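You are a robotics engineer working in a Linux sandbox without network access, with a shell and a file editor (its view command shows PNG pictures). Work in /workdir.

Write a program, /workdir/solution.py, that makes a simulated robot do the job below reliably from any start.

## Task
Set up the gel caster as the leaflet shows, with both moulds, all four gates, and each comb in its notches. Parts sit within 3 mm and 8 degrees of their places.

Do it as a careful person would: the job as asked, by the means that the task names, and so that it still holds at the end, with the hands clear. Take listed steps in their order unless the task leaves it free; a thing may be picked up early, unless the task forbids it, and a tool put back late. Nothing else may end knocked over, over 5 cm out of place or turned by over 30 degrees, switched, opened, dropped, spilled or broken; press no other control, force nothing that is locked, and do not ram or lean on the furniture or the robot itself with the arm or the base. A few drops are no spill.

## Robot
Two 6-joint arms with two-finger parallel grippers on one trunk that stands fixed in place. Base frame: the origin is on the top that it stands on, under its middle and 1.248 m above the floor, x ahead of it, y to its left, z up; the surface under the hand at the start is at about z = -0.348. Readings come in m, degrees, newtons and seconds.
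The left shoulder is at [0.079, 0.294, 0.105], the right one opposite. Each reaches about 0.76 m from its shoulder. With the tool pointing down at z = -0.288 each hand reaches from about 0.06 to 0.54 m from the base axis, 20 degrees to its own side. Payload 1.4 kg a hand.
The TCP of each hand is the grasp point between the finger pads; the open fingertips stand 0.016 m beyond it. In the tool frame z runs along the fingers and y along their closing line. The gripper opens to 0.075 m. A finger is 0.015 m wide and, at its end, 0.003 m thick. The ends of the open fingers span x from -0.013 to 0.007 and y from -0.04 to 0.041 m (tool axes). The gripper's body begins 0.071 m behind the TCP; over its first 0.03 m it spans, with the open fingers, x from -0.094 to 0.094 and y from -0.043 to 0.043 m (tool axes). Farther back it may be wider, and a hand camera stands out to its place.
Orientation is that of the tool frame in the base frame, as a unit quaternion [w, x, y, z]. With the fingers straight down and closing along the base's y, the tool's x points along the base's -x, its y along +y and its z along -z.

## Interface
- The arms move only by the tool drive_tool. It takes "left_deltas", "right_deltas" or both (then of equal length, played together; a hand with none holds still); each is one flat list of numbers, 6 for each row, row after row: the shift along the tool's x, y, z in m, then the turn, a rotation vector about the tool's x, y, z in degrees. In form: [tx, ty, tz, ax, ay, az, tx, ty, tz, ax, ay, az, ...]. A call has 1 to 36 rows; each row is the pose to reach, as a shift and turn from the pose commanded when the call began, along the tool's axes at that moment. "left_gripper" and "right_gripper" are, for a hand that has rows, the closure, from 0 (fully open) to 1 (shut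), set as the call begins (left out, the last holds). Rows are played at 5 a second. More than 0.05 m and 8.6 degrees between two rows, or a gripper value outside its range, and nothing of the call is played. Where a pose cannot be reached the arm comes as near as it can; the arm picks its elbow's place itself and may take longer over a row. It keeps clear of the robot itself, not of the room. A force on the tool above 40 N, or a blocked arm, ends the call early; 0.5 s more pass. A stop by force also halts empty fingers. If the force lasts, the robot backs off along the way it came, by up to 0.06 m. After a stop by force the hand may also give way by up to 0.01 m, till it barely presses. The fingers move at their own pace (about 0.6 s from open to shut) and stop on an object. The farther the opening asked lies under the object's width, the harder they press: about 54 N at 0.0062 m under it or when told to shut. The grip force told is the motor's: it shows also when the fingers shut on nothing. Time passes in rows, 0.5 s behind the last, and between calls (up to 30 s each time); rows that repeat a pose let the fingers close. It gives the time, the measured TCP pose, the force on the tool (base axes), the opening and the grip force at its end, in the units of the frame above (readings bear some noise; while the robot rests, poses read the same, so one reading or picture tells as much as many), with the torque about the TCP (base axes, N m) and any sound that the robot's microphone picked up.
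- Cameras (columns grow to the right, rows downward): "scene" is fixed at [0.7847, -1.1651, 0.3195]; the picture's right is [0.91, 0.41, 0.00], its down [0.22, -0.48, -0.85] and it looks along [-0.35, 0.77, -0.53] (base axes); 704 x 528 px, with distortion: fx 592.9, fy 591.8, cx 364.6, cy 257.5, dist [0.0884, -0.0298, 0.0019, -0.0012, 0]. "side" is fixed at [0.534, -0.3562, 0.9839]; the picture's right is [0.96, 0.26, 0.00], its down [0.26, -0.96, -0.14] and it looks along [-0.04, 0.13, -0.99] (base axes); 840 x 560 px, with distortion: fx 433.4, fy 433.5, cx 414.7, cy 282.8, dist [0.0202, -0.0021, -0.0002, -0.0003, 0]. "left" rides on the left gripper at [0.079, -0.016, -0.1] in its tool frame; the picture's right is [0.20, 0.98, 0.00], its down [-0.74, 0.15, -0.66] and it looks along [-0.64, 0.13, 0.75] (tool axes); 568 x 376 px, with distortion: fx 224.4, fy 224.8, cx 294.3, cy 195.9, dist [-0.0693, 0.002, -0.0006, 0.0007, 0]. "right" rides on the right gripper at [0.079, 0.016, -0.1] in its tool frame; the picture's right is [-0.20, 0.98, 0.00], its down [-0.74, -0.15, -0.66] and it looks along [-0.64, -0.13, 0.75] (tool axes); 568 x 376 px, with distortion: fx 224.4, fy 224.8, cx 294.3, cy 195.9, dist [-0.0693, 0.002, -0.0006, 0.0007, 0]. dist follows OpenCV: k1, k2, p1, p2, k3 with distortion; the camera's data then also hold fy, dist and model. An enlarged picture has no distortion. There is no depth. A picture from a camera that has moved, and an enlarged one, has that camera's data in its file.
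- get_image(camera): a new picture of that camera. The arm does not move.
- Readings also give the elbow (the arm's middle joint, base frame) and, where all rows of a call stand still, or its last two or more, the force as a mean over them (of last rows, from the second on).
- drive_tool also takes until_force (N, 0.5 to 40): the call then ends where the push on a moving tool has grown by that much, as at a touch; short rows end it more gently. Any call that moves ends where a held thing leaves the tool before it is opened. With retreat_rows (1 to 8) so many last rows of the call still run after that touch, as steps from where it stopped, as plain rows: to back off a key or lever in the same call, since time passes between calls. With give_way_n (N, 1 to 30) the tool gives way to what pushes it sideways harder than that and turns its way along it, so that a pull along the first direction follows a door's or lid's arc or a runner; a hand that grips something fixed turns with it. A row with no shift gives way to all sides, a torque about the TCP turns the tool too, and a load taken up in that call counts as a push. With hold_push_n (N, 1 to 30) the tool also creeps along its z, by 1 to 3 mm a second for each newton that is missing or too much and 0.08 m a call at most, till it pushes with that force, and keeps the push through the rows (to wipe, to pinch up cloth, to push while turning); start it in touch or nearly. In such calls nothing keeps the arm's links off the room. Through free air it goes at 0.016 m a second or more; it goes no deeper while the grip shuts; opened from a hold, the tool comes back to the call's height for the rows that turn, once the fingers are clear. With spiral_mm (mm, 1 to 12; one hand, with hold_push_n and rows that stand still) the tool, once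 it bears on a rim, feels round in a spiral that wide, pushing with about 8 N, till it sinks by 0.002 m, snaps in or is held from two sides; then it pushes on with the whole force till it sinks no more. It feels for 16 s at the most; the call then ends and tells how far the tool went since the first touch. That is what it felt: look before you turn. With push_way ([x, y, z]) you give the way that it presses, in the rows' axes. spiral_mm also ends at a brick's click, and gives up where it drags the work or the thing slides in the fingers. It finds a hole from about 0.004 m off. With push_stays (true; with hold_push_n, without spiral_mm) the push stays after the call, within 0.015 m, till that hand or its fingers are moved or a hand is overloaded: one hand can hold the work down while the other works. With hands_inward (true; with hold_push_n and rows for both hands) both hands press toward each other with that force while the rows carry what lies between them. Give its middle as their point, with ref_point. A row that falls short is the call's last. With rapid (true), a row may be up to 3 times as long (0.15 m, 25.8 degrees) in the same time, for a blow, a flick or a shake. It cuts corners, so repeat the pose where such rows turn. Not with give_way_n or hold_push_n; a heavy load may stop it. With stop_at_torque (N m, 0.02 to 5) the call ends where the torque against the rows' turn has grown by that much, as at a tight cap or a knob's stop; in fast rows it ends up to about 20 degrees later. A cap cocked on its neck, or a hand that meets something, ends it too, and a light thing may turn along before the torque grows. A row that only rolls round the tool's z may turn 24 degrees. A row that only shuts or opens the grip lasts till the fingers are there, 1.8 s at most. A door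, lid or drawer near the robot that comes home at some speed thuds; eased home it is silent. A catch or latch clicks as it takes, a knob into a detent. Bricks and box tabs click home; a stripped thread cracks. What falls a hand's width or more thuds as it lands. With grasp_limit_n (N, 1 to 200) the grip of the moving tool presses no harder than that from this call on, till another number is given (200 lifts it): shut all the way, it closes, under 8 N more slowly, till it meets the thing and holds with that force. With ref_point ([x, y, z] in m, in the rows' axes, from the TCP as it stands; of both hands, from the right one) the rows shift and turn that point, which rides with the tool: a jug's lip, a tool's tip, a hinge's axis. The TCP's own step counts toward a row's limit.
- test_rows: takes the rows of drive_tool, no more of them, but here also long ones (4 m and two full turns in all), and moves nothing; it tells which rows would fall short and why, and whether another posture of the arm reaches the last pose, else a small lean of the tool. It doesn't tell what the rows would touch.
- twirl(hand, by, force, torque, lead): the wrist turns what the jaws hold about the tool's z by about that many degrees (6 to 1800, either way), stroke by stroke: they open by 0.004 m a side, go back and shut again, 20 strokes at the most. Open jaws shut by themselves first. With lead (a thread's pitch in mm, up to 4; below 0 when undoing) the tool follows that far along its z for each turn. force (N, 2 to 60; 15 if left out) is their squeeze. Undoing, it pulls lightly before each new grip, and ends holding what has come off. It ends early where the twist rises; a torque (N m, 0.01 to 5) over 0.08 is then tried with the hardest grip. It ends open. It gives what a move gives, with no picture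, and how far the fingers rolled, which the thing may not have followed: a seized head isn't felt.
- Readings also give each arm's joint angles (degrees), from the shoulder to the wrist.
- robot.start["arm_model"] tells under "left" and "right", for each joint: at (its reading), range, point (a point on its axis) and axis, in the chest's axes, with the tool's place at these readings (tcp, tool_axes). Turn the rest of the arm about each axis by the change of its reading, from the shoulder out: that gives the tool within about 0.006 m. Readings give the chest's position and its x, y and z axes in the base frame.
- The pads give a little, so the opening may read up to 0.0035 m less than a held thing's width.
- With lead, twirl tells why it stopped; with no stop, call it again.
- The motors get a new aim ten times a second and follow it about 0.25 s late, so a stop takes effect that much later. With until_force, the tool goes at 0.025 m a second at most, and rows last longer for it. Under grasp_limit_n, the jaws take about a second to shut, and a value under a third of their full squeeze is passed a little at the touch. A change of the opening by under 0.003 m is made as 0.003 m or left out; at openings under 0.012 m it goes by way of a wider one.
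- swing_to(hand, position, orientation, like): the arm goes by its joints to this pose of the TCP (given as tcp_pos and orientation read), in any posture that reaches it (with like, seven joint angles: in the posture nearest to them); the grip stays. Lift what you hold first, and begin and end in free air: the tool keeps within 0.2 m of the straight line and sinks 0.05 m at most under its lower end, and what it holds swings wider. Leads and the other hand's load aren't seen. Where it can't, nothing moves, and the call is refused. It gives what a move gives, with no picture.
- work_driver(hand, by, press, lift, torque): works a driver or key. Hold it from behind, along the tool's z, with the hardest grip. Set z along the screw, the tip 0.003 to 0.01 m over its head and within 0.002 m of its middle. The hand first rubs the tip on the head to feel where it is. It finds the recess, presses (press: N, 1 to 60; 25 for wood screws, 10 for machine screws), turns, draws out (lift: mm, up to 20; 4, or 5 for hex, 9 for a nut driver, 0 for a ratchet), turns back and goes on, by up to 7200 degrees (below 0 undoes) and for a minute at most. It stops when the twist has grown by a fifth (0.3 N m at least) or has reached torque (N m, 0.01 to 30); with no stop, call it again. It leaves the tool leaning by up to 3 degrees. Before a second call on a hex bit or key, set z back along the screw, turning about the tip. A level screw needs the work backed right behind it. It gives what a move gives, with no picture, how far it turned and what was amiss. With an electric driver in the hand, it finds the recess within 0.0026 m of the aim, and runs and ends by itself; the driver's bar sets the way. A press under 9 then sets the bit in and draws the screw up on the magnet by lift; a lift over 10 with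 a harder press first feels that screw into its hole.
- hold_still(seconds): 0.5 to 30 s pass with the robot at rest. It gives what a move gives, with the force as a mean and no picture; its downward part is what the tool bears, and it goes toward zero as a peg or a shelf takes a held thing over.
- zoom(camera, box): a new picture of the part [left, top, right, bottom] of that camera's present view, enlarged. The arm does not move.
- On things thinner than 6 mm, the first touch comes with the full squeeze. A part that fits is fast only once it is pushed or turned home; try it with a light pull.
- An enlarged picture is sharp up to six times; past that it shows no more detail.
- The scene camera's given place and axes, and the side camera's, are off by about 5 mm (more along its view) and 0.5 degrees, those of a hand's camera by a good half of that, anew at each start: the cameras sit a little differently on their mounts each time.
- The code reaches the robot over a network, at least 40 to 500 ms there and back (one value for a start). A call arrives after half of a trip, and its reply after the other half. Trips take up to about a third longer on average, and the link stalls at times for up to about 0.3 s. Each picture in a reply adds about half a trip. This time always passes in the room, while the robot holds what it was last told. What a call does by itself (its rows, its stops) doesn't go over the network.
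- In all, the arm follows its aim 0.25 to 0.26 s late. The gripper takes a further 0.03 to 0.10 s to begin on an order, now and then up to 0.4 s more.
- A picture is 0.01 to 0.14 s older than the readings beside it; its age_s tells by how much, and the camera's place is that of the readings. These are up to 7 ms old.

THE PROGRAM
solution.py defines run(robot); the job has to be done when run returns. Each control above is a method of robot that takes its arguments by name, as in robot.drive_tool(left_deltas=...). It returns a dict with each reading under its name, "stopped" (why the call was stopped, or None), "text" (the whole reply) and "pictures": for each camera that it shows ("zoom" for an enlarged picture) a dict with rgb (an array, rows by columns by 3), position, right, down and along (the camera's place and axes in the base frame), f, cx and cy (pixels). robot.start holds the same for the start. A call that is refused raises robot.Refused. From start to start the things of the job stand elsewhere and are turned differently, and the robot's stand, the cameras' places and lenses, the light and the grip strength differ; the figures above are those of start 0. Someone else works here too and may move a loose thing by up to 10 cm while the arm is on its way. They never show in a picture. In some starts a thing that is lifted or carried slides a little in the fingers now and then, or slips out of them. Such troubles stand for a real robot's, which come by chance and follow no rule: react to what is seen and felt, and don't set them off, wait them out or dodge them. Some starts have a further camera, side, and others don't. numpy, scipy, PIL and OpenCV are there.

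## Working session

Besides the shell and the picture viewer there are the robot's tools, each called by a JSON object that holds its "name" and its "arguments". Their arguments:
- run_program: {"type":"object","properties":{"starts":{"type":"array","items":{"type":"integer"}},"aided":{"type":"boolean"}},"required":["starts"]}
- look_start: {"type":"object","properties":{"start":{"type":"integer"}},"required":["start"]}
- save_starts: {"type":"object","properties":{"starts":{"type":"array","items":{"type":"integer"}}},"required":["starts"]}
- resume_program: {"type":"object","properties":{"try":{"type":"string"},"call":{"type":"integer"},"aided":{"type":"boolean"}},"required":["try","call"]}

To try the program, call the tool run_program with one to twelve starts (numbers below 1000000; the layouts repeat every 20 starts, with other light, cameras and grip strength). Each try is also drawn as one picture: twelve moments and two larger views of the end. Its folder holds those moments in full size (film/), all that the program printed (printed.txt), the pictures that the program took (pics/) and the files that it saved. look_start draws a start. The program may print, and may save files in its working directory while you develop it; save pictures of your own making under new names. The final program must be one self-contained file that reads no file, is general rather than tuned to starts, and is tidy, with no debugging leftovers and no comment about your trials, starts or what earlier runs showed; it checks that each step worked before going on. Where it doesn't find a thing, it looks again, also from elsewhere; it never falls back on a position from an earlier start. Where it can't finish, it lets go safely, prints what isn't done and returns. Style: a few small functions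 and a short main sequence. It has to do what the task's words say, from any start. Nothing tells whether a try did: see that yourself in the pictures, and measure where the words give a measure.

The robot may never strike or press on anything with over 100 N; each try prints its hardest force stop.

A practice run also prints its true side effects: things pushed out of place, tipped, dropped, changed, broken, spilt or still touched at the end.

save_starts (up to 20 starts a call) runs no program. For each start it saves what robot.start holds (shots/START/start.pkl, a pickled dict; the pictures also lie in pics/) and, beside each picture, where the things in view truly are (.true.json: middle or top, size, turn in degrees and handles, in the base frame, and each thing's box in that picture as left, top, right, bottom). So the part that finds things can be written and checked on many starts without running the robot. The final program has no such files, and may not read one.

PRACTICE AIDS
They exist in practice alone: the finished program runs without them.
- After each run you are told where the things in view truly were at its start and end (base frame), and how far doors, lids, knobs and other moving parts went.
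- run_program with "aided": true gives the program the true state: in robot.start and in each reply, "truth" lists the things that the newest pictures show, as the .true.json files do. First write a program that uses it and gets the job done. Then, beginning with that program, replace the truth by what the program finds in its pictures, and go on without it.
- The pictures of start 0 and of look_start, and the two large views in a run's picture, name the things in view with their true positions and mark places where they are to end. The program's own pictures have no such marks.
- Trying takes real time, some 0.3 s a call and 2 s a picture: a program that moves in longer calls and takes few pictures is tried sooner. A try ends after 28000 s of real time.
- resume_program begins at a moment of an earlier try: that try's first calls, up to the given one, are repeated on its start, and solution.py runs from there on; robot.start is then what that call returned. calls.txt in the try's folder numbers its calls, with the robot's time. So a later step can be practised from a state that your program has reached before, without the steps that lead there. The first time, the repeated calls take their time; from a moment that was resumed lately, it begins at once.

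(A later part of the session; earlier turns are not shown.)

{"name": "run_program", "arguments": {"starts": [740,742,744,746,748,749,751,753]}}

```text
start 740: the program ran to its end; ended at 497 s after 269 calls; force stops 0; side effects: none; picture: runs/041_start740/film.png
truly, at the start (base frame, m): gel mould middle [0.353, -0.155, -0.329], turned 90.0 degrees; casting gate middle [0.409, -0.28, -0.316], turned 90.0 degrees; coarse comb middle [0.409, 0.36, -0.315], turned 90.0 degrees; casting gate middle [0.365, -0.28, -0.316], turned 90.0 degrees; fine comb middle [0.365, 0.36, -0.315], turned 90.0 degrees; gel mould middle [0.353, 0.235, -0.329], turned 90.0 degrees; casting gate middle [0.321, -0.28, -0.316], turned 90.0 degrees; fine comb middle [0.277, 0.36, -0.315], turned 90.0 degrees; casting gate middle [0.277, -0.28, -0.316], turned 90.0 degrees; coarse comb middle [0.321, 0.36, -0.315], turned 90.0 degrees; foil cap middle [0.035, -0.225, -0.182], turned -85.0 degrees
truly, at the end (base frame, m): gel mould middle [0.353, -0.016, -0.315], turned 90.0 degrees; casting gate middle [0.407, -0.017, -0.31], turned -90.0 degrees; coarse comb middle [0.409, 0.36, -0.315], turned 90.0 degrees; casting gate middle [0.366, -0.28, -0.316], turned 90.0 degrees; fine comb middle [0.365, 0.36, -0.315], turned 90.0 degrees; gel mould middle [0.353, 0.096, -0.315], turned 90.0 degrees; casting gate middle [0.407, 0.096, -0.31], turned 90.0 degrees; fine comb middle [0.277, 0.36, -0.315], turned 90.0 degrees; casting gate middle [0.358, -0.163, -0.327], turned -89.0 degrees; coarse comb middle [0.321, 0.36, -0.315], turned 90.0 degrees; foil cap middle [0.035, -0.225, -0.182], turned -85.0 degrees; remote control middle [-0.02, -0.515, 0.01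], turned -98.0 degrees; gate holder middle [0.344, -0.28, -0.334], turned 90.0 degrees; comb holder middle [0.343, 0.36, -0.328], turned 90.0 degrees
truly, parts that move: film box flap turns from 0 (shut) to 120 (open) degrees: 16 at the start, 16 to 16 on the way, 16 at the end
INJECT gate # 104
 F1 4.3/7 L34 plan 4 r faces [-324  -61   25] [0.0, 0.1, 1.0]
GAVE UP the gate rack is nowhere to be seen F 1 L 65
Stopped: the gate rack is nowhere to be seen.
Not in place: gate, gate, coarse comb, fine comb, fine comb, coarse comb
notes []
looks 65 min score 0.54 median 0.76 real 1007 cpu 250

start 742: the program ran to its end; ended at 943 s after 472 calls; force stops 7, the hardest at 45 N; side effects: none; picture: runs/041_start742/film.png
truly, at the start (base frame, m): gel mould middle [0.353, -0.105, -0.329], turned 90.0 degrees; casting gate middle [0.409, -0.23, -0.316], turned 90.0 degrees; coarse comb middle [0.409, 0.41, -0.315], turned 90.0 degrees; casting gate middle [0.365, -0.23, -0.316], turned 90.0 degrees; fine comb middle [0.365, 0.41, -0.315], turned 90.0 degrees; gel mould middle [0.353, 0.285, -0.329], turned 90.0 degrees; casting gate middle [0.321, -0.23, -0.316], turned 90.0 degrees; fine comb middle [0.277, 0.41, -0.315], turned 90.0 degrees; casting gate middle [0.277, -0.23, -0.316], turned 90.0 degrees; coarse comb middle [0.321, 0.41, -0.315], turned 90.0 degrees
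truly, at the end (base frame, m): gel mould middle [0.358, 0.034, -0.315], turned 90.0 degrees; casting gate middle [0.411, 0.146, -0.31], turned 90.0 degrees; coarse comb middle [0.412, 0.41, -0.315], turned 90.0 degrees; casting gate middle [0.411, 0.034, -0.31], turned 90.0 degrees; fine comb middle [0.368, 0.41, -0.315], turned 90.0 degrees; gel mould middle [0.358, 0.145, -0.315], turned 90.0 degrees; casting gate middle [0.322, -0.23, -0.316], turned 90.0 degrees; fine comb middle [0.28, 0.41, -0.315], turned 90.0 degrees; casting gate middle [0.217, 0.099, -0.341], turned 91.0 degrees; coarse comb middle [0.324, 0.41, -0.315], turned 90.0 degrees; remote control middle [-0.02, -0.465, 0.01], turned -98.0 degrees; gate holder middle [0.344, -0.23, -0.334], turned 90.0 degrees; comb holder middle [0.346, 0.41, -0.328], turned 90.0 degrees
truly, parts that move: film box flap turns from 0 (shut) to 120 (open) degrees: 16 at the start, 16 to 16 on the way, 16 at the end
INJECT gate # 211
GAVE UP the gates keep going astray F None L 135
Stopped: the gates keep going astray.
Not in place: gate, gate, coarse comb, fine comb, fine comb, coarse comb
notes ['#233  8 (left hand): the force on the tool passed ', '#252  8 (left hand): the force on the tool passed ', '#271  8 (left hand): the force on the tool passed ', '#290  7 (left hand): the force on the tool passed ', '#309  8 (left hand): the force on the tool passed ', '#328  8 (left hand): the force on the tool passed ']
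looks 135 min score 0.63 median 0.71 real 1776 cpu 374

start 744: the program ran to its end; ended at 2540 s after 1102 calls; force stops 8, the hardest at 52 N; side effects: none; picture: runs/041_start744/film.png
truly, at the start (base frame, m): gel mould middle [0.297, 0.105, 0.019], turned -90.0 degrees; casting gate middle [0.241, 0.23, 0.032], turned -90.0 degrees; coarse comb middle [0.241, -0.41, 0.033], turned -90.0 degrees; casting gate middle [0.285, 0.23, 0.032], turned -90.0 degrees; fine comb middle [0.285, -0.41, 0.033], turned -90.0 degrees; gel mould middle [0.297, -0.285, 0.019], turned -90.0 degrees; casting gate middle [0.329, 0.23, 0.032], turned -90.0 degrees; fine comb middle [0.373, -0.41, 0.033], turned -90.0 degrees; casting gate middle [0.373, 0.23, 0.032], turned -90.0 degrees; coarse comb middle [0.329, -0.41, 0.033], turned -90.0 degrees; gate holder middle [0.307, 0.23, 0.014], turned -90.0 degrees; comb holder middle [0.307, -0.41, 0.02], turned -90.0 degrees; gel caster middle [0.288, -0.09, 0.023], turned -90.0 degrees; gel kit tray middle [0.307, -0.09, 0.006], turned -90.0 degrees; leaflet middle [0.26, 0.607, 0.133], turned -68.0 degrees; foil cap middle [0.615, 0.175, 0.166], turned 95.0 degrees
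truly, at the end (base frame, m): gel mould middle [0.298, -0.034, 0.033], turned -90.0 degrees; casting gate middle [0.244, -0.034, 0.038], turned -90.0 degrees; coarse comb middle [0.294, -0.317, 0.027], turned 96.0 degrees; casting gate middle [0.244, -0.146, 0.038], turned -90.0 degrees; fine comb middle [0.33, -0.147, 0.046], turned -90.0 degrees; gel mould middle [0.298, -0.146, 0.033], turned -90.0 degrees; casting gate middle [0.351, -0.147, 0.038], turned 90.0 degrees; fine comb middle [0.298, -0.034, 0.046], turned 90.0 degrees; casting gate middle [0.351, -0.034, 0.038], turned -90.0 degrees; coarse comb middle [0.189, -0.304, 0.007], turned -82.0 degrees; gate holder middle [0.314, 0.23, 0.014], turned -90.0 degrees; comb holder middle [0.314, -0.41, 0.02], turned -90.0 degrees; gel caster middle [0.289, -0.09, 0.023], turned -90.0 degrees; gel kit tray middle [0.308, -0.09, 0.006], turned -90.0 degrees; rear unit fourth drawer middle [0.09, -0.45, -0.216], slid to 0.0 (shut 0.0, open 0.3); foil cap middle [0.615, 0.175, 0.166], turned 95.0 degrees
truly, parts that move: film box flap turns from 0 (shut) to 120 (open) degrees: 16 at the start, 16 to 16 on the way, 16 at the end; rear unit fourth drawer slides from 0 (shut) to 300 (open) mm: 0 at the start, 0 to 0 on the way, 0 at the end
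INJECT gate # 107
 F1 2.7/7 L36 plan 4 l faces [-195  -22   16] [0.0, 0.1, 1.0]
INJECT coarse comb # 301
 F2 6.8/7 L108 plan 53 r edges [135 -25  10] [-0.2, 1.0, -0.0]
 F3 3.9/7 L117 plan 50 r edges [202 -92   3] [-0.0, 1.0, -0.0]
  swing 0.79 [-1  0  2  0 -1  1]
  swing 0.77 [-1  0  2  0 -2  1]
  swing 0.76 [-1 -1  2  0 -2  1]
 F4 4.2/7 L140 plan 55 r edges [ 193 -102    3] [-0.0, 1.0, -0.0]
  swing 0.68 [0 0 0 3 0 0]
  swing 0.69 [0 0 0 3 0 0]
  swing 0.69 [0 0 0 3 0 0]
 F5 4.2/7 L165 plan 65 r edges [ 194 -104    4] [-0.0, 1.0, -0.0]
 F6 5.2/7 L175 plan 68 r edges [ 194 -104    4] [-0.0, 1.0, -0.0]
  swing 0.68 [-1  0  3 -1 13  1]
  swing 0.70 [ 1  0  3 -4 16  0]
  swing 0.72 [ 1  0  2  0 20  1]
 F7 3.2/7 L190 plan 71 r edges [ 199 -116    4] [-0.0, 1.0, -0.0]
 F8 4.2/7 L201 plan 82 r edges [ 199 -116    3] [-0.0, 1.0, -0.0]
 F9 3.0/7 L212 plan 84 r edges [ 200 -117    4] [-0.0, 1.0, -0.0]
 F10 3.1/7 L229 plan 90 r edges [ 200 -117    4] [-0.0, 1.0, -0.0]
 F11 3.1/7 L239 plan 90 r edges [ 200 -117    3] [-0.0, 1.0, 0.0]
 F12 4.2/7 L250 plan 104 r edges [ 200 -117    4] [-0.0, 1.0, 0.0]
 F13 3.1/7 L260 plan 102 r edges [ 201 -118    3] [-0.0, 1.0, -0.0]
 F14 3.2/7 L277 plan 109 r edges [ 201 -118    3] [-0.0, 1.0, -0.0]
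GAVE UP the right hand does not get where it should F 14 L 281
 F15 6.1/7 L305 plan 55 l edges [ 7 -9 35] [0.5, 0.9, -0.1]
  swing 0.75 [3 0 5 1 2 0]
 PASSED # 890
INJECT coarse comb # 954
 F16 2.8/7 L353 plan 122 r edges [ 210 -115    4] [-0.0, 1.0, 0.0]
 F17 3.0/7 L364 plan 136 r edges [ 196 -121    6] [-0.0, 1.0, 0.0]
 F18 3.1/7 L376 plan 138 r edges [ 197 -120    5] [-0.0, 1.0, 0.0]
 F19 3.0/7 L388 plan 143 r edges [ 198 -123    6] [-0.0, 1.0, -0.0]
 F20 3.0/7 L399 plan 146 r edges [ 197 -123    7] [-0.0, 1.0, 0.0]
GAVE UP the right hand does not get where it should F 20 L 403
The gel caster is set up.
notes ['#397  12 (right hand): the force on the tool chang', '#500  6 (right hand): the force on the tool passed', '#557  11 (right hand): the force on the tool chang', '#584  6 (right hand): the force on the tool passed', '#634 right hand out of reach, approached as far as', '#636 right hand out of reach, approached as far as']
looks 403 min score -0.00 median 0.77 real 4510 cpu 1776

start 746: the program ran to its end; ended at 570 s after 289 calls; force stops 0; side effects: none; picture: runs/041_start746/film.png
truly, at the start (base frame, m): gel mould middle [0.353, -0.255, -0.329], turned 90.0 degrees; casting gate middle [0.409, -0.38, -0.316], turned 90.0 degrees; coarse comb middle [0.409, 0.26, -0.315], turned 90.0 degrees; casting gate middle [0.365, -0.38, -0.316], turned 90.0 degrees; fine comb middle [0.365, 0.26, -0.315], turned 90.0 degrees; gel mould middle [0.353, 0.135, -0.329], turned 90.0 degrees; casting gate middle [0.321, -0.38, -0.316], turned 90.0 degrees; fine comb middle [0.277, 0.26, -0.315], turned 90.0 degrees; casting gate middle [0.277, -0.38, -0.316], turned 90.0 degrees; coarse comb middle [0.321, 0.26, -0.315], turned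 90.0 degrees; foil cap middle [0.035, -0.325, -0.182], turned -85.0 degrees
truly, at the end (base frame, m): gel mould middle [0.353, -0.117, -0.315], turned 90.0 degrees; casting gate middle [0.407, -0.117, -0.31], turned -90.0 degrees; coarse comb middle [0.409, 0.26, -0.315], turned 90.0 degrees; casting gate middle [0.407, -0.004, -0.31], turned 90.0 degrees; fine comb middle [0.365, 0.26, -0.315], turned 90.0 degrees; gel mould middle [0.353, -0.005, -0.315], turned 90.0 degrees; casting gate middle [0.306, -0.107, -0.29], turned 90.0 degrees; fine comb middle [0.277, 0.26, -0.315], turned 90.0 degrees; casting gate middle [0.3, -0.117, -0.31], turned 90.0 degrees; coarse comb middle [0.321, 0.26, -0.315], turned 90.0 degrees; foil cap middle [0.035, -0.325, -0.182], turned -85.0 degrees; remote control middle [-0.02, -0.615, 0.01], turned -98.0 degrees; gate holder middle [0.341, -0.373, -0.334], turned 85.0 degrees
truly, parts that move: film box flap turns from 0 (shut) to 120 (open) degrees: 16 at the start, 16 to 16 on the way, 16 at the end; rear unit fourth drawer slides from 0 (shut) to 300 (open) mm: 0 at the start, 0 to 0 on the way, 0 at the end
INJECT gate # 166
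 F1 2.6/7 L58 plan 14 r faces [-352  -74    2] [-0.0, 0.0, 1.0]
 F2 1.8/7 L67 plan 17 r faces [-321  -47   33] [-0.3, 0.0, 0.9]
GAVE UP the gate rack is nowhere to be seen F 2 L 88
Stopped: the gate rack is nowhere to be seen.
Not in place: gate, coarse comb, fine comb, fine comb, coarse comb
notes []
looks 88 min score 0.38 median 0.72 real 1098 cpu 251

start 748: the program ran to its end; ended at 565 s after 239 calls; force stops 2, the hardest at 52 N; side effects: none; picture: runs/041_start748/film.png
truly, at the start (base frame, m): gel mould middle [0.403, -0.205, -0.329], turned 90.0 degrees; casting gate middle [0.459, -0.33, -0.316], turned 90.0 degrees; coarse comb middle [0.459, 0.31, -0.315], turned 90.0 degrees; casting gate middle [0.415, -0.33, -0.316], turned 90.0 degrees; fine comb middle [0.415, 0.31, -0.315], turned 90.0 degrees; gel mould middle [0.403, 0.185, -0.329], turned 90.0 degrees; casting gate middle [0.371, -0.33, -0.316], turned 90.0 degrees; fine comb middle [0.327, 0.31, -0.315], turned 90.0 degrees; casting gate middle [0.327, -0.33, -0.316], turned 90.0 degrees; coarse comb middle [0.371, 0.31, -0.315], turned 90.0 degrees; foil cap middle [0.085, -0.275, -0.182], turned -85.0 degrees; film box flap middle [0.006, 0.182, -0.211], turned to 16.0 degrees (shut 0.0, open 120.0)
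truly, at the end (base frame, m): gel mould middle [0.403, -0.067, -0.315], turned 90.0 degrees; casting gate middle [0.458, -0.33, -0.316], turned 90.0 degrees; coarse comb middle [0.459, 0.31, -0.315], turned 90.0 degrees; casting gate middle [0.414, -0.33, -0.316], turned 90.0 degrees; fine comb middle [0.415, 0.31, -0.315], turned 90.0 degrees; gel mould middle [0.403, 0.045, -0.315], turned 90.0 degrees; casting gate middle [0.398, 0.043, -0.323], turned 11.0 degrees; fine comb middle [0.327, 0.31, -0.315], turned 90.0 degrees; casting gate middle [0.326, -0.33, -0.316], turned 90.0 degrees; coarse comb middle [0.371, 0.31, -0.315], turned 90.0 degrees; foil cap middle [0.085, -0.275, -0.182], turned -85.0 degrees; remote control middle [0.03, -0.565, 0.01], turned -98.0 degrees; comb holder middle [0.393, 0.31, -0.328], turned 90.0 degrees; gate holder middle [0.392, -0.33, -0.334], turned 90.0 degrees; spray bottle trigger middle [-0.043, 0.402, -0.157], turned to -0.0 degrees (shut 0.0, open 22.0)
truly, parts that move: film box flap turns from 0 (shut) to 120 (open) degrees: 16 at the start, 16 to 16 on the way, 16 at the end; rear unit fourth drawer slides from 0 (shut) to 300 (open) mm: 0 at the start, 0 to 0 on the way, 0 at the end; spray bottle trigger turns from 0 (shut) to 22 (open) degrees: -0 at the start, -0 to -0 on the way, -0 at the end
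INJECT gate # 105
 F1 6.9/7 L35 plan 141 l edges [61  3 15] [0.1, 1.0, 0.0]
 F2 7.1/7 L52 plan 123 l edges [63  3 15] [-0.1, 1.0, 0.0]
 F3 7.0/7 L73 plan 139 l edges [53  2 14] [-0.1, 1.0, 0.0]
 F4 6.9/7 L88 plan 152 r edges [53  3 15] [-0.1, 1.0, 0.0]
 F5 7.0/7 L99 plan 164 r edges [53  3 15] [-0.1, 1.0, 0.0]
GAVE UP no hand reaches a gate and its place F 5 L 99
Stopped: no hand reaches a gate and its place.
Not in place: gate, gate, gate, gate, coarse comb, fine comb, fine comb, coarse comb
notes ['#198  2 (left hand): the force on the tool passed ', '#222  5 (right hand): the force on the tool passed']
looks 99 min score 0.68 median 0.74 real 1367 cpu 397

start 749: the program ran to its end; ended at 909 s after 424 calls; force stops 0; side effects: none; picture: runs/041_start749/film.png
truly, at the start (base frame, m): gel mould middle [0.297, 0.205, 0.019], turned -90.0 degrees; casting gate middle [0.241, 0.33, 0.032], turned -90.0 degrees; coarse comb middle [0.241, -0.31, 0.033], turned -90.0 degrees; casting gate middle [0.285, 0.33, 0.032], turned -90.0 degrees; fine comb middle [0.285, -0.31, 0.033], turned -90.0 degrees; gel mould middle [0.297, -0.185, 0.019], turned -90.0 degrees; casting gate middle [0.329, 0.33, 0.032], turned -90.0 degrees; fine comb middle [0.373, -0.31, 0.033], turned -90.0 degrees; casting gate middle [0.373, 0.33, 0.032], turned -90.0 degrees; coarse comb middle [0.329, -0.31, 0.033], turned -90.0 degrees; comb holder middle [0.307, -0.31, 0.02], turned -90.0 degrees; gate holder middle [0.307, 0.33, 0.014], turned -90.0 degrees; foil cap middle [0.615, 0.275, 0.166], turned 95.0 degrees; gel caster middle [0.288, 0.01, 0.023], turned -90.0 degrees; gel kit tray middle [0.307, 0.01, 0.006], turned -90.0 degrees; conical flask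 middle [0.615, 0.275, 0.088], turned 95.0 degrees
truly, at the end (base frame, m): gel mould middle [0.298, 0.066, 0.033], turned -90.0 degrees; casting gate middle [0.244, -0.046, 0.038], turned -90.0 degrees; coarse comb middle [0.243, -0.31, 0.033], turned -90.0 degrees; casting gate middle [0.244, 0.067, 0.038], turned -90.0 degrees; fine comb middle [0.287, -0.31, 0.033], turned -90.0 degrees; gel mould middle [0.297, -0.046, 0.033], turned -90.0 degrees; casting gate middle [0.351, 0.067, 0.038], turned -90.0 degrees; fine comb middle [0.342, -0.237, 0.04], turned 95.0 degrees; casting gate middle [0.35, -0.045, 0.038], turned -90.0 degrees; coarse comb middle [0.33, 0.066, 0.046], turned -90.0 degrees; comb holder middle [0.309, -0.31, 0.02], turned -90.0 degrees; gate holder middle [0.311, 0.33, 0.014], turned -89.0 degrees; foil cap middle [0.615, 0.275, 0.166], turned 95.0 degrees; conical flask middle [0.615, 0.275, 0.088], turned 95.0 degrees; gel caster middle [0.288, 0.01, 0.023], turned -90.0 degrees; gel kit tray middle [0.307, 0.01, 0.006], turned -90.0 degrees
truly, parts that move: film box flap turns from 0 (shut) to 120 (open) degrees: 16 at the start, 16 to 16 on the way, 16 at the end
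INJECT gate # 141
 F1 6.1/7 L50 plan 45 r edges [-62  38  35] [0.5, 0.9, 0.0]
  swing 0.81 [0 0 0 0 0 0]
  swing 0.81 [0 0 0 0 0 0]
  swing 0.81 [0 0 0 0 0 0]
 F2 6.7/7 L74 plan 46 l edges [-63  34  45] [-0.0, 1.0, 0.1]
  swing 0.81 [ 4  0  1  0 -5 -1]
 PASSED # 254
INJECT fine comb # 378
 F3 4.7/7 L140 plan 41 r under [255  48  12] [0.1, 0.0, -1.0]
  swing 0.76 [ 0  0  1  0 -1 -1]
GAVE UP the left hand does not get where it should F 3 L 144
Stopped: the left hand does not get where it should.
Not in place: fine comb, fine comb, coarse comb
notes ['#78 jam mould', '#155 the left forearm leant on something, up to 4 ', '#414 left hand out of reach, approached as far as ', '#415 left hand out of reach, approached as far as ', '#416 left hand out of reach, approached as far as ', '#417 left hand out of reach, approached as far as ']
looks 144 min score 0.00 median 0.76 real 1705 cpu 398

start 751: the program ran to its end; ended at 2298 s after 916 calls; force stops 6, the hardest at 46 N; side effects: none; picture: runs/041_start751/film.png
truly, at the start (base frame, m): gel mould middle [0.403, -0.155, -0.329], turned 90.0 degrees; casting gate middle [0.459, -0.28, -0.316], turned 90.0 degrees; coarse comb middle [0.459, 0.36, -0.315], turned 90.0 degrees; casting gate middle [0.415, -0.28, -0.316], turned 90.0 degrees; fine comb middle [0.415, 0.36, -0.315], turned 90.0 degrees; gel mould middle [0.403, 0.235, -0.329], turned 90.0 degrees; casting gate middle [0.371, -0.28, -0.316], turned 90.0 degrees; fine comb middle [0.327, 0.36, -0.315], turned 90.0 degrees; casting gate middle [0.327, -0.28, -0.316], turned 90.0 degrees; coarse comb middle [0.371, 0.36, -0.315], turned 90.0 degrees; foil cap middle [0.085, -0.225, -0.182], turned -85.0 degrees
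truly, at the end (base frame, m): gel mould middle [0.403, -0.015, -0.315], turned 90.0 degrees; casting gate middle [0.349, -0.016, -0.31], turned 90.0 degrees; coarse comb middle [0.402, 0.095, -0.302], turned 90.0 degrees; casting gate middle [0.455, 0.097, -0.31], turned 90.0 degrees; fine comb middle [0.403, -0.015, -0.302], turned 90.0 degrees; gel mould middle [0.401, 0.097, -0.315], turned 90.0 degrees; casting gate middle [0.456, -0.015, -0.31], turned 90.0 degrees; fine comb middle [0.368, 0.098, -0.298], turned 90.0 degrees; casting gate middle [0.348, 0.097, -0.31], turned 90.0 degrees; coarse comb middle [0.371, -0.016, -0.302], turned 90.0 degrees; foil cap middle [0.085, -0.225, -0.182], turned -85.0 degrees; remote control middle [0.03, -0.515, 0.01], turned -98.0 degrees; gate holder middle [0.397, -0.281, -0.334], turned 90.0 degrees; comb holder middle [0.391, 0.36, -0.328], turned 90.0 degrees
truly, parts that move: rear unit fourth drawer slides from 0 (shut) to 300 (open) mm: 0 at the start, 0 to 0 on the way, 0 at the end; film box flap turns from 0 (shut) to 120 (open) degrees: 16 at the start, 16 to 16 on the way, 16 at the end
INJECT gate # 231
 F1 7.5/7 L81 plan 35 r edges [-193   18    1] [0.0, 1.0, 0.0]
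  swing 0.83 [0 0 1 0 0 1]
  swing 0.83 [ 0  0  1 -1  0  1]
  swing 0.83 [ 0  0  1 -1 -1  1]
 PASSED # 308
INJECT fine comb # 372
 F2 5.5/7 L130 plan 29 l faces [-3 -5 63] [0.7, 0.0, 0.7]
 F3 6.3/7 L149 plan 49 l faces [-2 -8 63] [-0.7, 0.1, 0.7]
 F4 6.9/7 L166 plan 53 r edges [ -7 -20  39] [-0.5, 0.9, -0.1]
  swing 0.78 [ 1  0  0 -4  0  0]
 PASSED # 484
INJECT fine comb # 547
 F5 6.7/7 L216 plan 52 l edges [54 41 47] [0.0, 0.9, 0.4]
 F6 7.1/7 L233 plan 48 l edges [54 42 50] [0.0, 0.9, 0.4]
 F7 7.0/7 L250 plan 54 r edges [55 42 49] [0.0, 0.9, 0.4]
  swing 0.79 [ 0  0  1  5 -1 -1]
  swing 0.79 [ 0  0  1  6 -1 -1]
  swing 0.80 [ 0  1  0  6 -1 -1]
 F8 7.0/7 L273 plan 67 l edges [56 42 48] [0.0, 0.9, 0.4]
 F9 7.2/7 L290 plan 68 l edges [55 43 49] [0.0, 0.9, 0.4]
 F10 7.0/7 L307 plan 71 l edges [56 41 50] [-0.0, 0.9, 0.4]
 F11 7.2/7 L324 plan 74 r edges [57 43 50] [-0.0, 0.9, 0.4]
  swing 0.79 [ 0  0  0  2 -1  0]
  swing 0.78 [ 0  0  0  2 -1  0]
  swing 0.79 [ 0  0  0  2 -1  0]
 F12 7.1/7 L347 plan 68 l edges [57 42 48] [0.0, 0.9, 0.4]
  swing 0.77 [ 0  1  0 -1  1  1]
  swing 0.78 [ 0  2  0 -2  1  1]
  swing 0.76 [ 0  2  1 -2  1  1]
 F13 6.9/7 L364 plan 96 l edges [57 42 49] [0.0, 0.9, 0.4]
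GAVE UP the combs keep going astray F 14 L 381
Stopped: the combs keep going astray.
Not in place: fine comb
notes ['#578  5 (left hand): the force on the tool passed ', '#606  3 (left hand): the force on the tool passed ', '#698  4 (left hand): the force on the tool passed ', '#725  2 (left hand): the force on the tool passed ', '#753  3 (left hand): the force on the tool passed ', '#870  10 (left hand): the force on the tool change']
looks 381 min score 0.00 median 0.74 real 4027 cpu 1486

start 753: the program ran to its end; ended at 867 s after 431 calls; force stops 0; side effects: none; picture: runs/041_start753/film.png
truly, at the start (base frame, m): gel mould middle [0.353, -0.155, -0.329], turned 90.0 degrees; casting gate middle [0.409, -0.28, -0.316], turned 90.0 degrees; coarse comb middle [0.409, 0.36, -0.315], turned 90.0 degrees; casting gate middle [0.365, -0.28, -0.316], turned 90.0 degrees; fine comb middle [0.365, 0.36, -0.315], turned 90.0 degrees; gel mould middle [0.353, 0.235, -0.329], turned 90.0 degrees; casting gate middle [0.321, -0.28, -0.316], turned 90.0 degrees; fine comb middle [0.277, 0.36, -0.315], turned 90.0 degrees; casting gate middle [0.277, -0.28, -0.316], turned 90.0 degrees; coarse comb middle [0.321, 0.36, -0.315], turned 90.0 degrees
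truly, at the end (base frame, m): gel mould middle [0.353, -0.016, -0.315], turned 90.0 degrees; casting gate middle [0.407, -0.016, -0.31], turned 90.0 degrees; coarse comb middle [0.365, 0.163, -0.307], turned 164.0 degrees; casting gate middle [0.3, 0.097, -0.31], turned 90.0 degrees; fine comb middle [0.353, -0.014, -0.302], turned 90.0 degrees; gel mould middle [0.353, 0.096, -0.315], turned 90.0 degrees; casting gate middle [0.3, -0.016, -0.31], turned -90.0 degrees; fine comb middle [0.278, 0.36, -0.315], turned 90.0 degrees; casting gate middle [0.407, 0.097, -0.31], turned 90.0 degrees; coarse comb middle [0.321, -0.016, -0.302], turned -90.0 degrees; remote control middle [-0.02, -0.515, 0.01], turned -98.0 degrees; comb holder middle [0.344, 0.36, -0.328], turned 90.0 degrees; gate holder middle [0.342, -0.28, -0.334], turned 90.0 degrees
truly, parts that move: film box flap turns from 0 (shut) to 120 (open) degrees: 16 at the start, 16 to 16 on the way, 16 at the end; rear unit fourth drawer slides from 0 (shut) to 300 (open) mm: 0 at the start, 0 to 0 on the way, 0 at the end
INJECT gate # 144
 F1 7.4/7 L50 plan 35 r edges [-136   21    3] [-0.0, 1.0, 0.0]
  swing 0.80 [ 1  0 -1 -1 -3  1]
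 PASSED # 196
INJECT coarse comb # 325
 F2 3.0/7 L117 plan 31 l under [215  44  13] [0.1, 0.0, -1.0]
  swing 0.76 [ 0  0 -1  0 -1  0]
 PASSED # 378
INJECT coarse comb # 411
 F3 4.3/7 L147 plan 199 l faces [130 -10  41] [-1.0, 0.0, -0.0]
GAVE UP no hand reaches a comb and its place F 3 L 147
Stopped: no hand reaches a comb and its place.
Not in place: fine comb, coarse comb
notes ['#193 right hand out of reach, approached as far as']
looks 147 min score 0.62 median 0.75 real 1683 cpu 416
```

```bash
cd /workdir && cp main_v9.py solution.py && wc -l solution.py main.py && sed -n 1,330p main_v9.py
```

```text
  1009 solution.py
  1273 main.py
  2282 total
"""Set up the gel caster: two moulds, four gates, four combs."""
import itertools
from collections import namedtuple
from contextlib import suppress

import cv2
import numpy as np
from numpy.linalg import inv, norm
from scipy.ndimage import maximum_filter
from scipy.optimize import linear_sum_assignment
from scipy.spatial import ConvexHull
from scipy.spatial.transform import Rotation

MM, DEG = 0.001, np.pi / 180
UNITS = np.array([MM] * 3 + [DEG] * 3)
MATCH, GOOD, CLEAR = 0.58, 0.65, 0.68  # shares of a shape's edges in a picture: enough, good, beyond doubt
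RED = 1.35  # red over green, above which a comb is a fine one


class Trouble(Exception):
    """A step did not work."""


class Dropped(Trouble):
    """A part left the fingers."""


class Lost(Trouble):
    """A thing is not where it was."""


# ---------------------------------------------------------------- poses

def pose(xyz=(0, 0, 0), turn=(0, 0, 0)):
    T = np.eye(4)
    T[:3, :3] = Rotation.from_rotvec(turn).as_matrix()
    T[:3, 3] = xyz
    return T


def at(x=0, y=0, z=0, rx=0, ry=0, rz=0):
    """A pose from millimetres and degrees."""
    return pose(*np.split(UNITS * (x, y, z, rx, ry, rz), 2))


def twist(T):
    return np.r_[T[:3, 3], Rotation.from_matrix(T[:3, :3]).as_rotvec()]


def gap(a, b):
    """Pose b as seen from pose a, in millimetres and degrees."""
    return twist(inv(a) @ b) / UNITS


def apply(T, points):
    return points @ T[:3, :3].T + T[:3, 3]


def raised(T, height):
    return at(z=height) @ T


def shift(things, motion):
    for thing in things:
        thing.pose = motion @ thing.pose


# ---------------------------------------------------------------- shapes (mm)

class Shape:
    """A union of convex solids, with points sampled along its edges."""

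    def __init__(self, solids, step=2.0, rounding=0.0):
        self.rounding = rounding * MM
        solids = [np.array(s, float) * MM for s in solids]
        hulls = [np.unique(ConvexHull(s).equations.round(7) + 0.0, axis=0) for s in solids]
        self.corners = np.vstack(solids)
        self.planes = np.tile([0, 0, 0, -1.0], (len(hulls), max(map(len, hulls)), 1))
        samples = []
        for k, (corners, planes) in enumerate(zip(solids, hulls)):
            self.planes[k, :len(planes)] = planes
            on = abs(corners @ planes[:, :3].T + planes[:, 3]) < 1e-6
            for i, j in itertools.combinations(range(len(corners)), 2):
                faces, span = planes[on[i] & on[j], :3], corners[j] - corners[i]
                count = round(norm(span) / (step * MM))
                if len(faces) == 2:
                    samples += [[corners[i] + span * (n + 0.5) / count, span / norm(span), *faces]
                                for n in range(count)]
        samples = np.array(samples)
        outward = np.linalg.pinv(samples[:, 2:]) * 0.05 * MM
        filled = sum(self.contains(samples[:, 0] + outward @ side) * 1
                     for side in ((1, 1), (1, -1), (-1, 1)))
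        self.edges = samples[filled % 2 == 0]

    def contains(self, points):
        return (self.planes[..., :3] @ points.T + self.planes[..., 3:] < 0).all(1).any(0)

    def outline(self, eye):
        """The edge points, moved out to where the rounded edges are seen from the eye."""
        points, normals = self.edges[:, 0], self.edges[:, 2:]
        facing = (normals * (eye - points)[:, None]).sum(2)
        mix = np.where(facing.prod(1, keepdims=True) < 0, abs(facing[:, ::-1]), 1)
        outward = (normals * mix[..., None]).sum(1)
        return points + self.rounding * outward / norm(outward, axis=1, keepdims=True)

    def hides(self, points, eye):
        """Which points this shape covers as seen from the eye."""
        start = self.planes[..., :3] @ points.T + self.planes[..., 3:] + 0.02 * MM
        end = (self.planes[..., :3] @ eye + self.planes[..., 3])[..., None]
        with np.errstate(divide="ignore", invalid="ignore"):
            t = start / (start - end)
        enter = np.where(start > 0, np.where(end < 0, t, 2), 0).max(1)
        leave = np.where((start <= 0) & (end > 0), t, 1).min(1)
        return (enter < leave).any(0)


def box(xs, ys, zs):
    return list(itertools.product(xs, ys, zs))


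def both(value):
    return -value, value


def notched_wall(xs, length, notches, foot, top):
    """A wall along y with 8 mm deep notches, their mouths chamfered."""
    solids = [box(xs, both(length), (foot, top - 8))]
    ends = [-length, *(y + s for y in notches for s in both(2.85)), length]
    for y0, y1 in zip(ends[::2], ends[1::2]):
        tooth = box(xs, (y0, y1), (top - 8,))
        for y, inward in ((y0, 1.5), (y1, -1.5)):
            free = abs(y) == length
            tooth += box(xs, (y,), (top,)) if free else (
                box(xs, (y,), (top - 1.5,)) + box(xs, (y + inward,), (top,)))
        solids.append(tooth)
    return solids


def caster_shape():
    solids = [box(both(107.15), (-87.45, 69.35), (3.4, 13.75))]
    for bay, end in itertools.product(both(BAY), both(1)):
        solids.append(box((bay - 30, bay + 30), (end * 50.4, end * 56.3), (13, 16.7)))
        for side in both(1):
            post = [box((34.8, 41), (41.5, 65.5), (13,)) + box((34.8,), (41.5, 65.5), (36.5,))
                    + box((36.3, 41), (41.5, 65.5), (38,))]
            for slot, mouth, far in ((50.7, 49.2, 41.5), (56.3, 57.8, 65.5)):
                post.append(box((29.6, 34.8), (slot, far), (13,)) + box((29.6, 34.8), (slot,), (36.5,))
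                            + box((29.6, 34.8), (mouth, far), (38,)))
            solids += [np.array(s) * (side, end, 1) + (bay, 0, 0) for s in post]
    return Shape(solids)


def mould_shape():
    walls = [s for side in both(1) for s in notched_wall((side * 25, side * 29), 50, (-32, 0, 32), 1.2, 30)]
    return Shape([box(both(25), both(50), (1.2, 3.9))] + walls, 1.5)


def rack_shape(top):
    walls = [s for side in both(1) for s in notched_wall((side * 25, side * 30), 80, RACK_SLOTS, 2, top)]
    return Shape([box(both(35.4), both(84.5), (0.4, 2.7))] + walls)


def finger_shape(side):
    levels = [box((6.5, back), (side * inner, side * outer), (z,)) for z, back, inner, outer in
              ((15.5, -5.15, -0.15, 2.88), (-11.3, -29, 0.74, 7.45), (-46.5, -59.4, 2.94, 21.8), (-70, -60, 3, 24))]
    return Shape([a + b for a, b in zip(levels, levels[1:])], 1.0)


BAY, PITCH = 56, 44
RACK_SLOTS = PITCH * np.arange(-1.5, 2)
SHAPES = {
    "caster": caster_shape(),
    "mould": mould_shape(),
    "gate": Shape([box(both(34), both(2.35), (1.6, 32.4)) + box(both(32.4), both(2.35), (0, 34))], 1.0),
    "fine comb": Shape([box(both(36.2), both(1.7), (0.8, 27.2))], 1.0, 0.8),
    "gate rack": rack_shape(20),
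    "comb rack": rack_shape(32),
    "finger+": finger_shape(1),
    "finger-": finger_shape(-1),
}
SHAPES["coarse comb"] = SHAPES["fine comb"]
TINTS = {  # weights of log red, green and blue that make a thing stand out from the tray
    "caster": (-1.8, 1.8, 0),
    "mould": (1, 0, -1),
    "gate": (-0.5, -0.5, -0.5),
    "fine comb": (1.3, -1.3, 0),
    "coarse comb": (0.7, 0.7, 0.7),
}


class Thing:
    def __init__(self, kind, T):
        self.kind, self.shape, self.pose = kind, SHAPES[kind], T
        self.height = (self.shape.corners[:, 2].max() + self.shape.rounding) / MM
        self.thickness, self.opening = (58, 75) if kind == "mould" else (5, 23)
        self.base, self.handled = self, False

    def moved(self, motion):
        return Thing(self.kind, motion @ self.pose)


# ---------------------------------------------------------------- seeing

class View:
    """An enlarged picture, and the pose of its camera."""

    def __init__(self, picture):
        self.rgb, self.f = picture["rgb"], picture["f"]
        self.centre = np.array([picture["cx"], picture["cy"]])
        self.size = np.array(self.rgb.shape[1::-1])
        axes = np.array([picture[k] for k in ("right", "down", "along")]).T
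        self.pose = pose(picture["position"], Rotation.from_matrix(axes).as_rotvec())
        self.tone = cv2.GaussianBlur(10 * np.sqrt(self.rgb.astype(np.float32) + 4), (0, 0), 0.8)

    def project(self, points):
        local = apply(inv(self.pose), points)
        return self.f * local[..., :2] / np.maximum(local[..., 2:], 1e-3) + self.centre

    def shows(self, points, cover):
        """Indices of the points that lie in the picture and are not covered."""
        pixels = self.project(points)
        keep = np.flatnonzero(((pixels > 3) & (pixels < self.size - 4)).all(1))
        for thing in cover:
            back = inv(thing.pose)
            keep = keep[~thing.shape.hides(apply(back, points[keep]), apply(back, self.pose[:3, 3]))]
        return keep

    def edges(self, things, cover=()):
        """The things' visible edge points and their directions, in the room."""
        points = np.vstack([apply(t.pose, t.shape.outline((inv(t.pose) @ self.pose)[:3, 3])) for t in things])
        ways = np.vstack([t.shape.edges[:, 1] @ t.pose[:3, :3].T for t in things])
        keep = self.shows(points, [*things, *cover])
        return points[keep], ways[keep]

    def trace(self, points, ways):
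        """Where edge points fall in the picture, and the unit normals of their edges."""
        pixels = self.project(points)
        along = self.project(points + 1e-4 * ways) - pixels
        along /= norm(along, axis=1, keepdims=True) + 1e-12
        return pixels, along[:, ::-1] * (-1, 1)

    def colours(self, plate, cover):
        """The colours seen on the upper part of a gate or comb."""
        points = apply(plate.pose @ at(z=plate.height), np.array(box(range(-32, 33, 4), (0,), (-8, -5, -2))) * MM)
        u, v = np.round(self.project(points[self.shows(points, cover)])).astype(int).T
        return self.rgb[v, u] + 8.0

    def redness(self, comb, cover):
        """How red a comb's bar looks: about 1 for a white one, 2 for a red one."""
        red, green, _ = self.colours(comb, cover).T
        return np.percentile(red / green, 70) if len(red) > 4 else RED

    def has(self, plate, cover):
        """Whether a plate's place shows its colour: black for a gate, white or red for a comb."""
        colours = self.colours(plate, cover)
        grey = colours.max(1) < 1.8 * colours.min(1)
        dark = colours.max(1) < 0.75 * (np.median(self.rgb.max(2)) + 8)
        hits = {"gate": grey & dark, "coarse comb": grey & ~dark, "fine comb": colours[:, 0] > RED * colours[:, 1]}
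        return hits[plate.kind].sum() > max(10, len(colours) / 2)

    def edge_maps(self):
        """How much each pixel stands out as an edge, for eight directions."""
        smooth = cv2.GaussianBlur(self.tone, (0, 0), 1.0)
        du, dv = (cv2.Sobel(smooth, -1, *d) / 8 for d in ((1, 0), (0, 1)))
        slopes = [norm(du * np.cos(a) + dv * np.sin(a), axis=2) for a in np.arange(8) * np.pi / 8]
        maps = []
        for k in range(8):
            edge = np.maximum(slopes[k] - 0.7 * slopes[k - 4], 0).astype(np.float32)
            edge = cv2.GaussianBlur(edge / (edge + 1.5), (0, 0), 2.0)
            maps.append(np.pad((edge - cv2.blur(edge, (31, 31)))[1:-1, 1:-1], 1))
        return np.array(maps)

    def offsets(self, pixels, across, blur):
        """Distance along each normal to the picture's edges nearby, and how sure it is."""
        steps = np.arange(-int(3 * blur) - 4, int(3 * blur) + 5)
        line = pixels[:, None] + steps[:, None] * across[:, None]
        along = (across[:, ::-1] * (-1, 1))[:, None]
        tone = sum(sample(self.tone, line + s * along) for s in range(-2, 3)) / 5
        slope = norm(tone[:, 2:] - tone[:, :-2], axis=2) / 2
        a, b, c = slope[:, :-2], slope[:, 1:-1], slope[:, 2:]
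        where = steps[2:-2] + 0.5 * (a - c) / np.minimum(a - 2 * b + c, -1e-6)
        weight = ((b > a) & (b >= c) & (b > 0.9)) * b / (b + 3) * np.exp(-0.5 * (where / blur) ** 2)
        total = weight.sum(1)
        return (weight * where).sum(1) / (total + 1e-9), total / (total + 0.15)


def sample(image, pixels):
    u, v = np.moveaxis(pixels.astype(np.float32), -1, 0)
    return cv2.remap(image, u, v, cv2.INTER_LINEAR, borderMode=cv2.BORDER_REPLICATE)


def fit(view, things, cover, frame, spread, start=np.eye(4)):
    """The rigid motion that lays the things' edges on the picture's, and the share that match.

    spread tells how far (mm, degrees) they may be off along and about the axes of frame.
    """
    stiff = np.diag((UNITS * spread) ** -2.0)
    motion, score = start, 0.0
    for blur in np.geomspace(4, 1, 4):
        points, ways = view.edges([t.moved(motion) for t in things], cover)
        if len(points) < 20:
            return start, 0.0
        for _ in range(3):
            pixels, across = view.trace(points, ways)
            offset, sure = view.offsets(pixels, across, blur)
            nudges = [frame @ pose(*np.split(e, 2)) @ inv(frame) for e in 1e-6 * np.eye(6)]
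            J = np.array([((view.project(apply(n, points)) - pixels) * across).sum(1) for n in nudges]) * 1e6
            weighted = J * sure / (3 * blur ** 2)
            pull = weighted @ offset - stiff @ twist(inv(frame) @ motion @ frame)
            step = frame @ pose(*np.split(np.linalg.solve(weighted @ J.T + stiff, pull), 2)) @ inv(frame)
            motion, points, ways = step @ motion, apply(step, points), ways @ step[:3, :3].T
            score = sure.mean()
    return motion, score


def sweep(view, points, frame, axes, vote, count):
    """The motions on a grid (mm, degrees, in frame) whose points get the best vote, with that vote."""
    grid = np.stack(np.meshgrid(*axes, indexing="ij"), -1)
    moves, local = (grid * UNITS).reshape(-1, 6), np.float32(apply(inv(frame), points).T)
    eye, votes = inv(view.pose) @ frame, []
    for batch in np.array_split(moves, 1 + len(moves) * len(points) // 300000):
        turns = np.float32(eye[:3, :3] @ Rotation.from_rotvec(batch[:, 3:]).as_matrix())
        x, y, z = np.moveaxis(turns @ local + np.float32(apply(eye, batch[:, :3]))[..., None], 1, 0)
        scale = np.float32(view.f) / np.maximum(z, 1e-3)
        votes.append(vote(*(np.clip(w * scale + np.float32(c + 0.5), 0, n - 1).astype(np.int32)
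                            for w, c, n in zip((x, y), view.centre, view.size))))
    votes = np.concatenate(votes).reshape(grid.shape[:-1])
    best = votes.max(-1)
    peaks = sorted(map(tuple, np.argwhere(best == maximum_filter(best, 5))), key=lambda n: -best[n])
    return [(frame @ at(*grid[n][votes[n].argmax()]) @ inv(frame), best[n]) for n in peaks[:count]]
```

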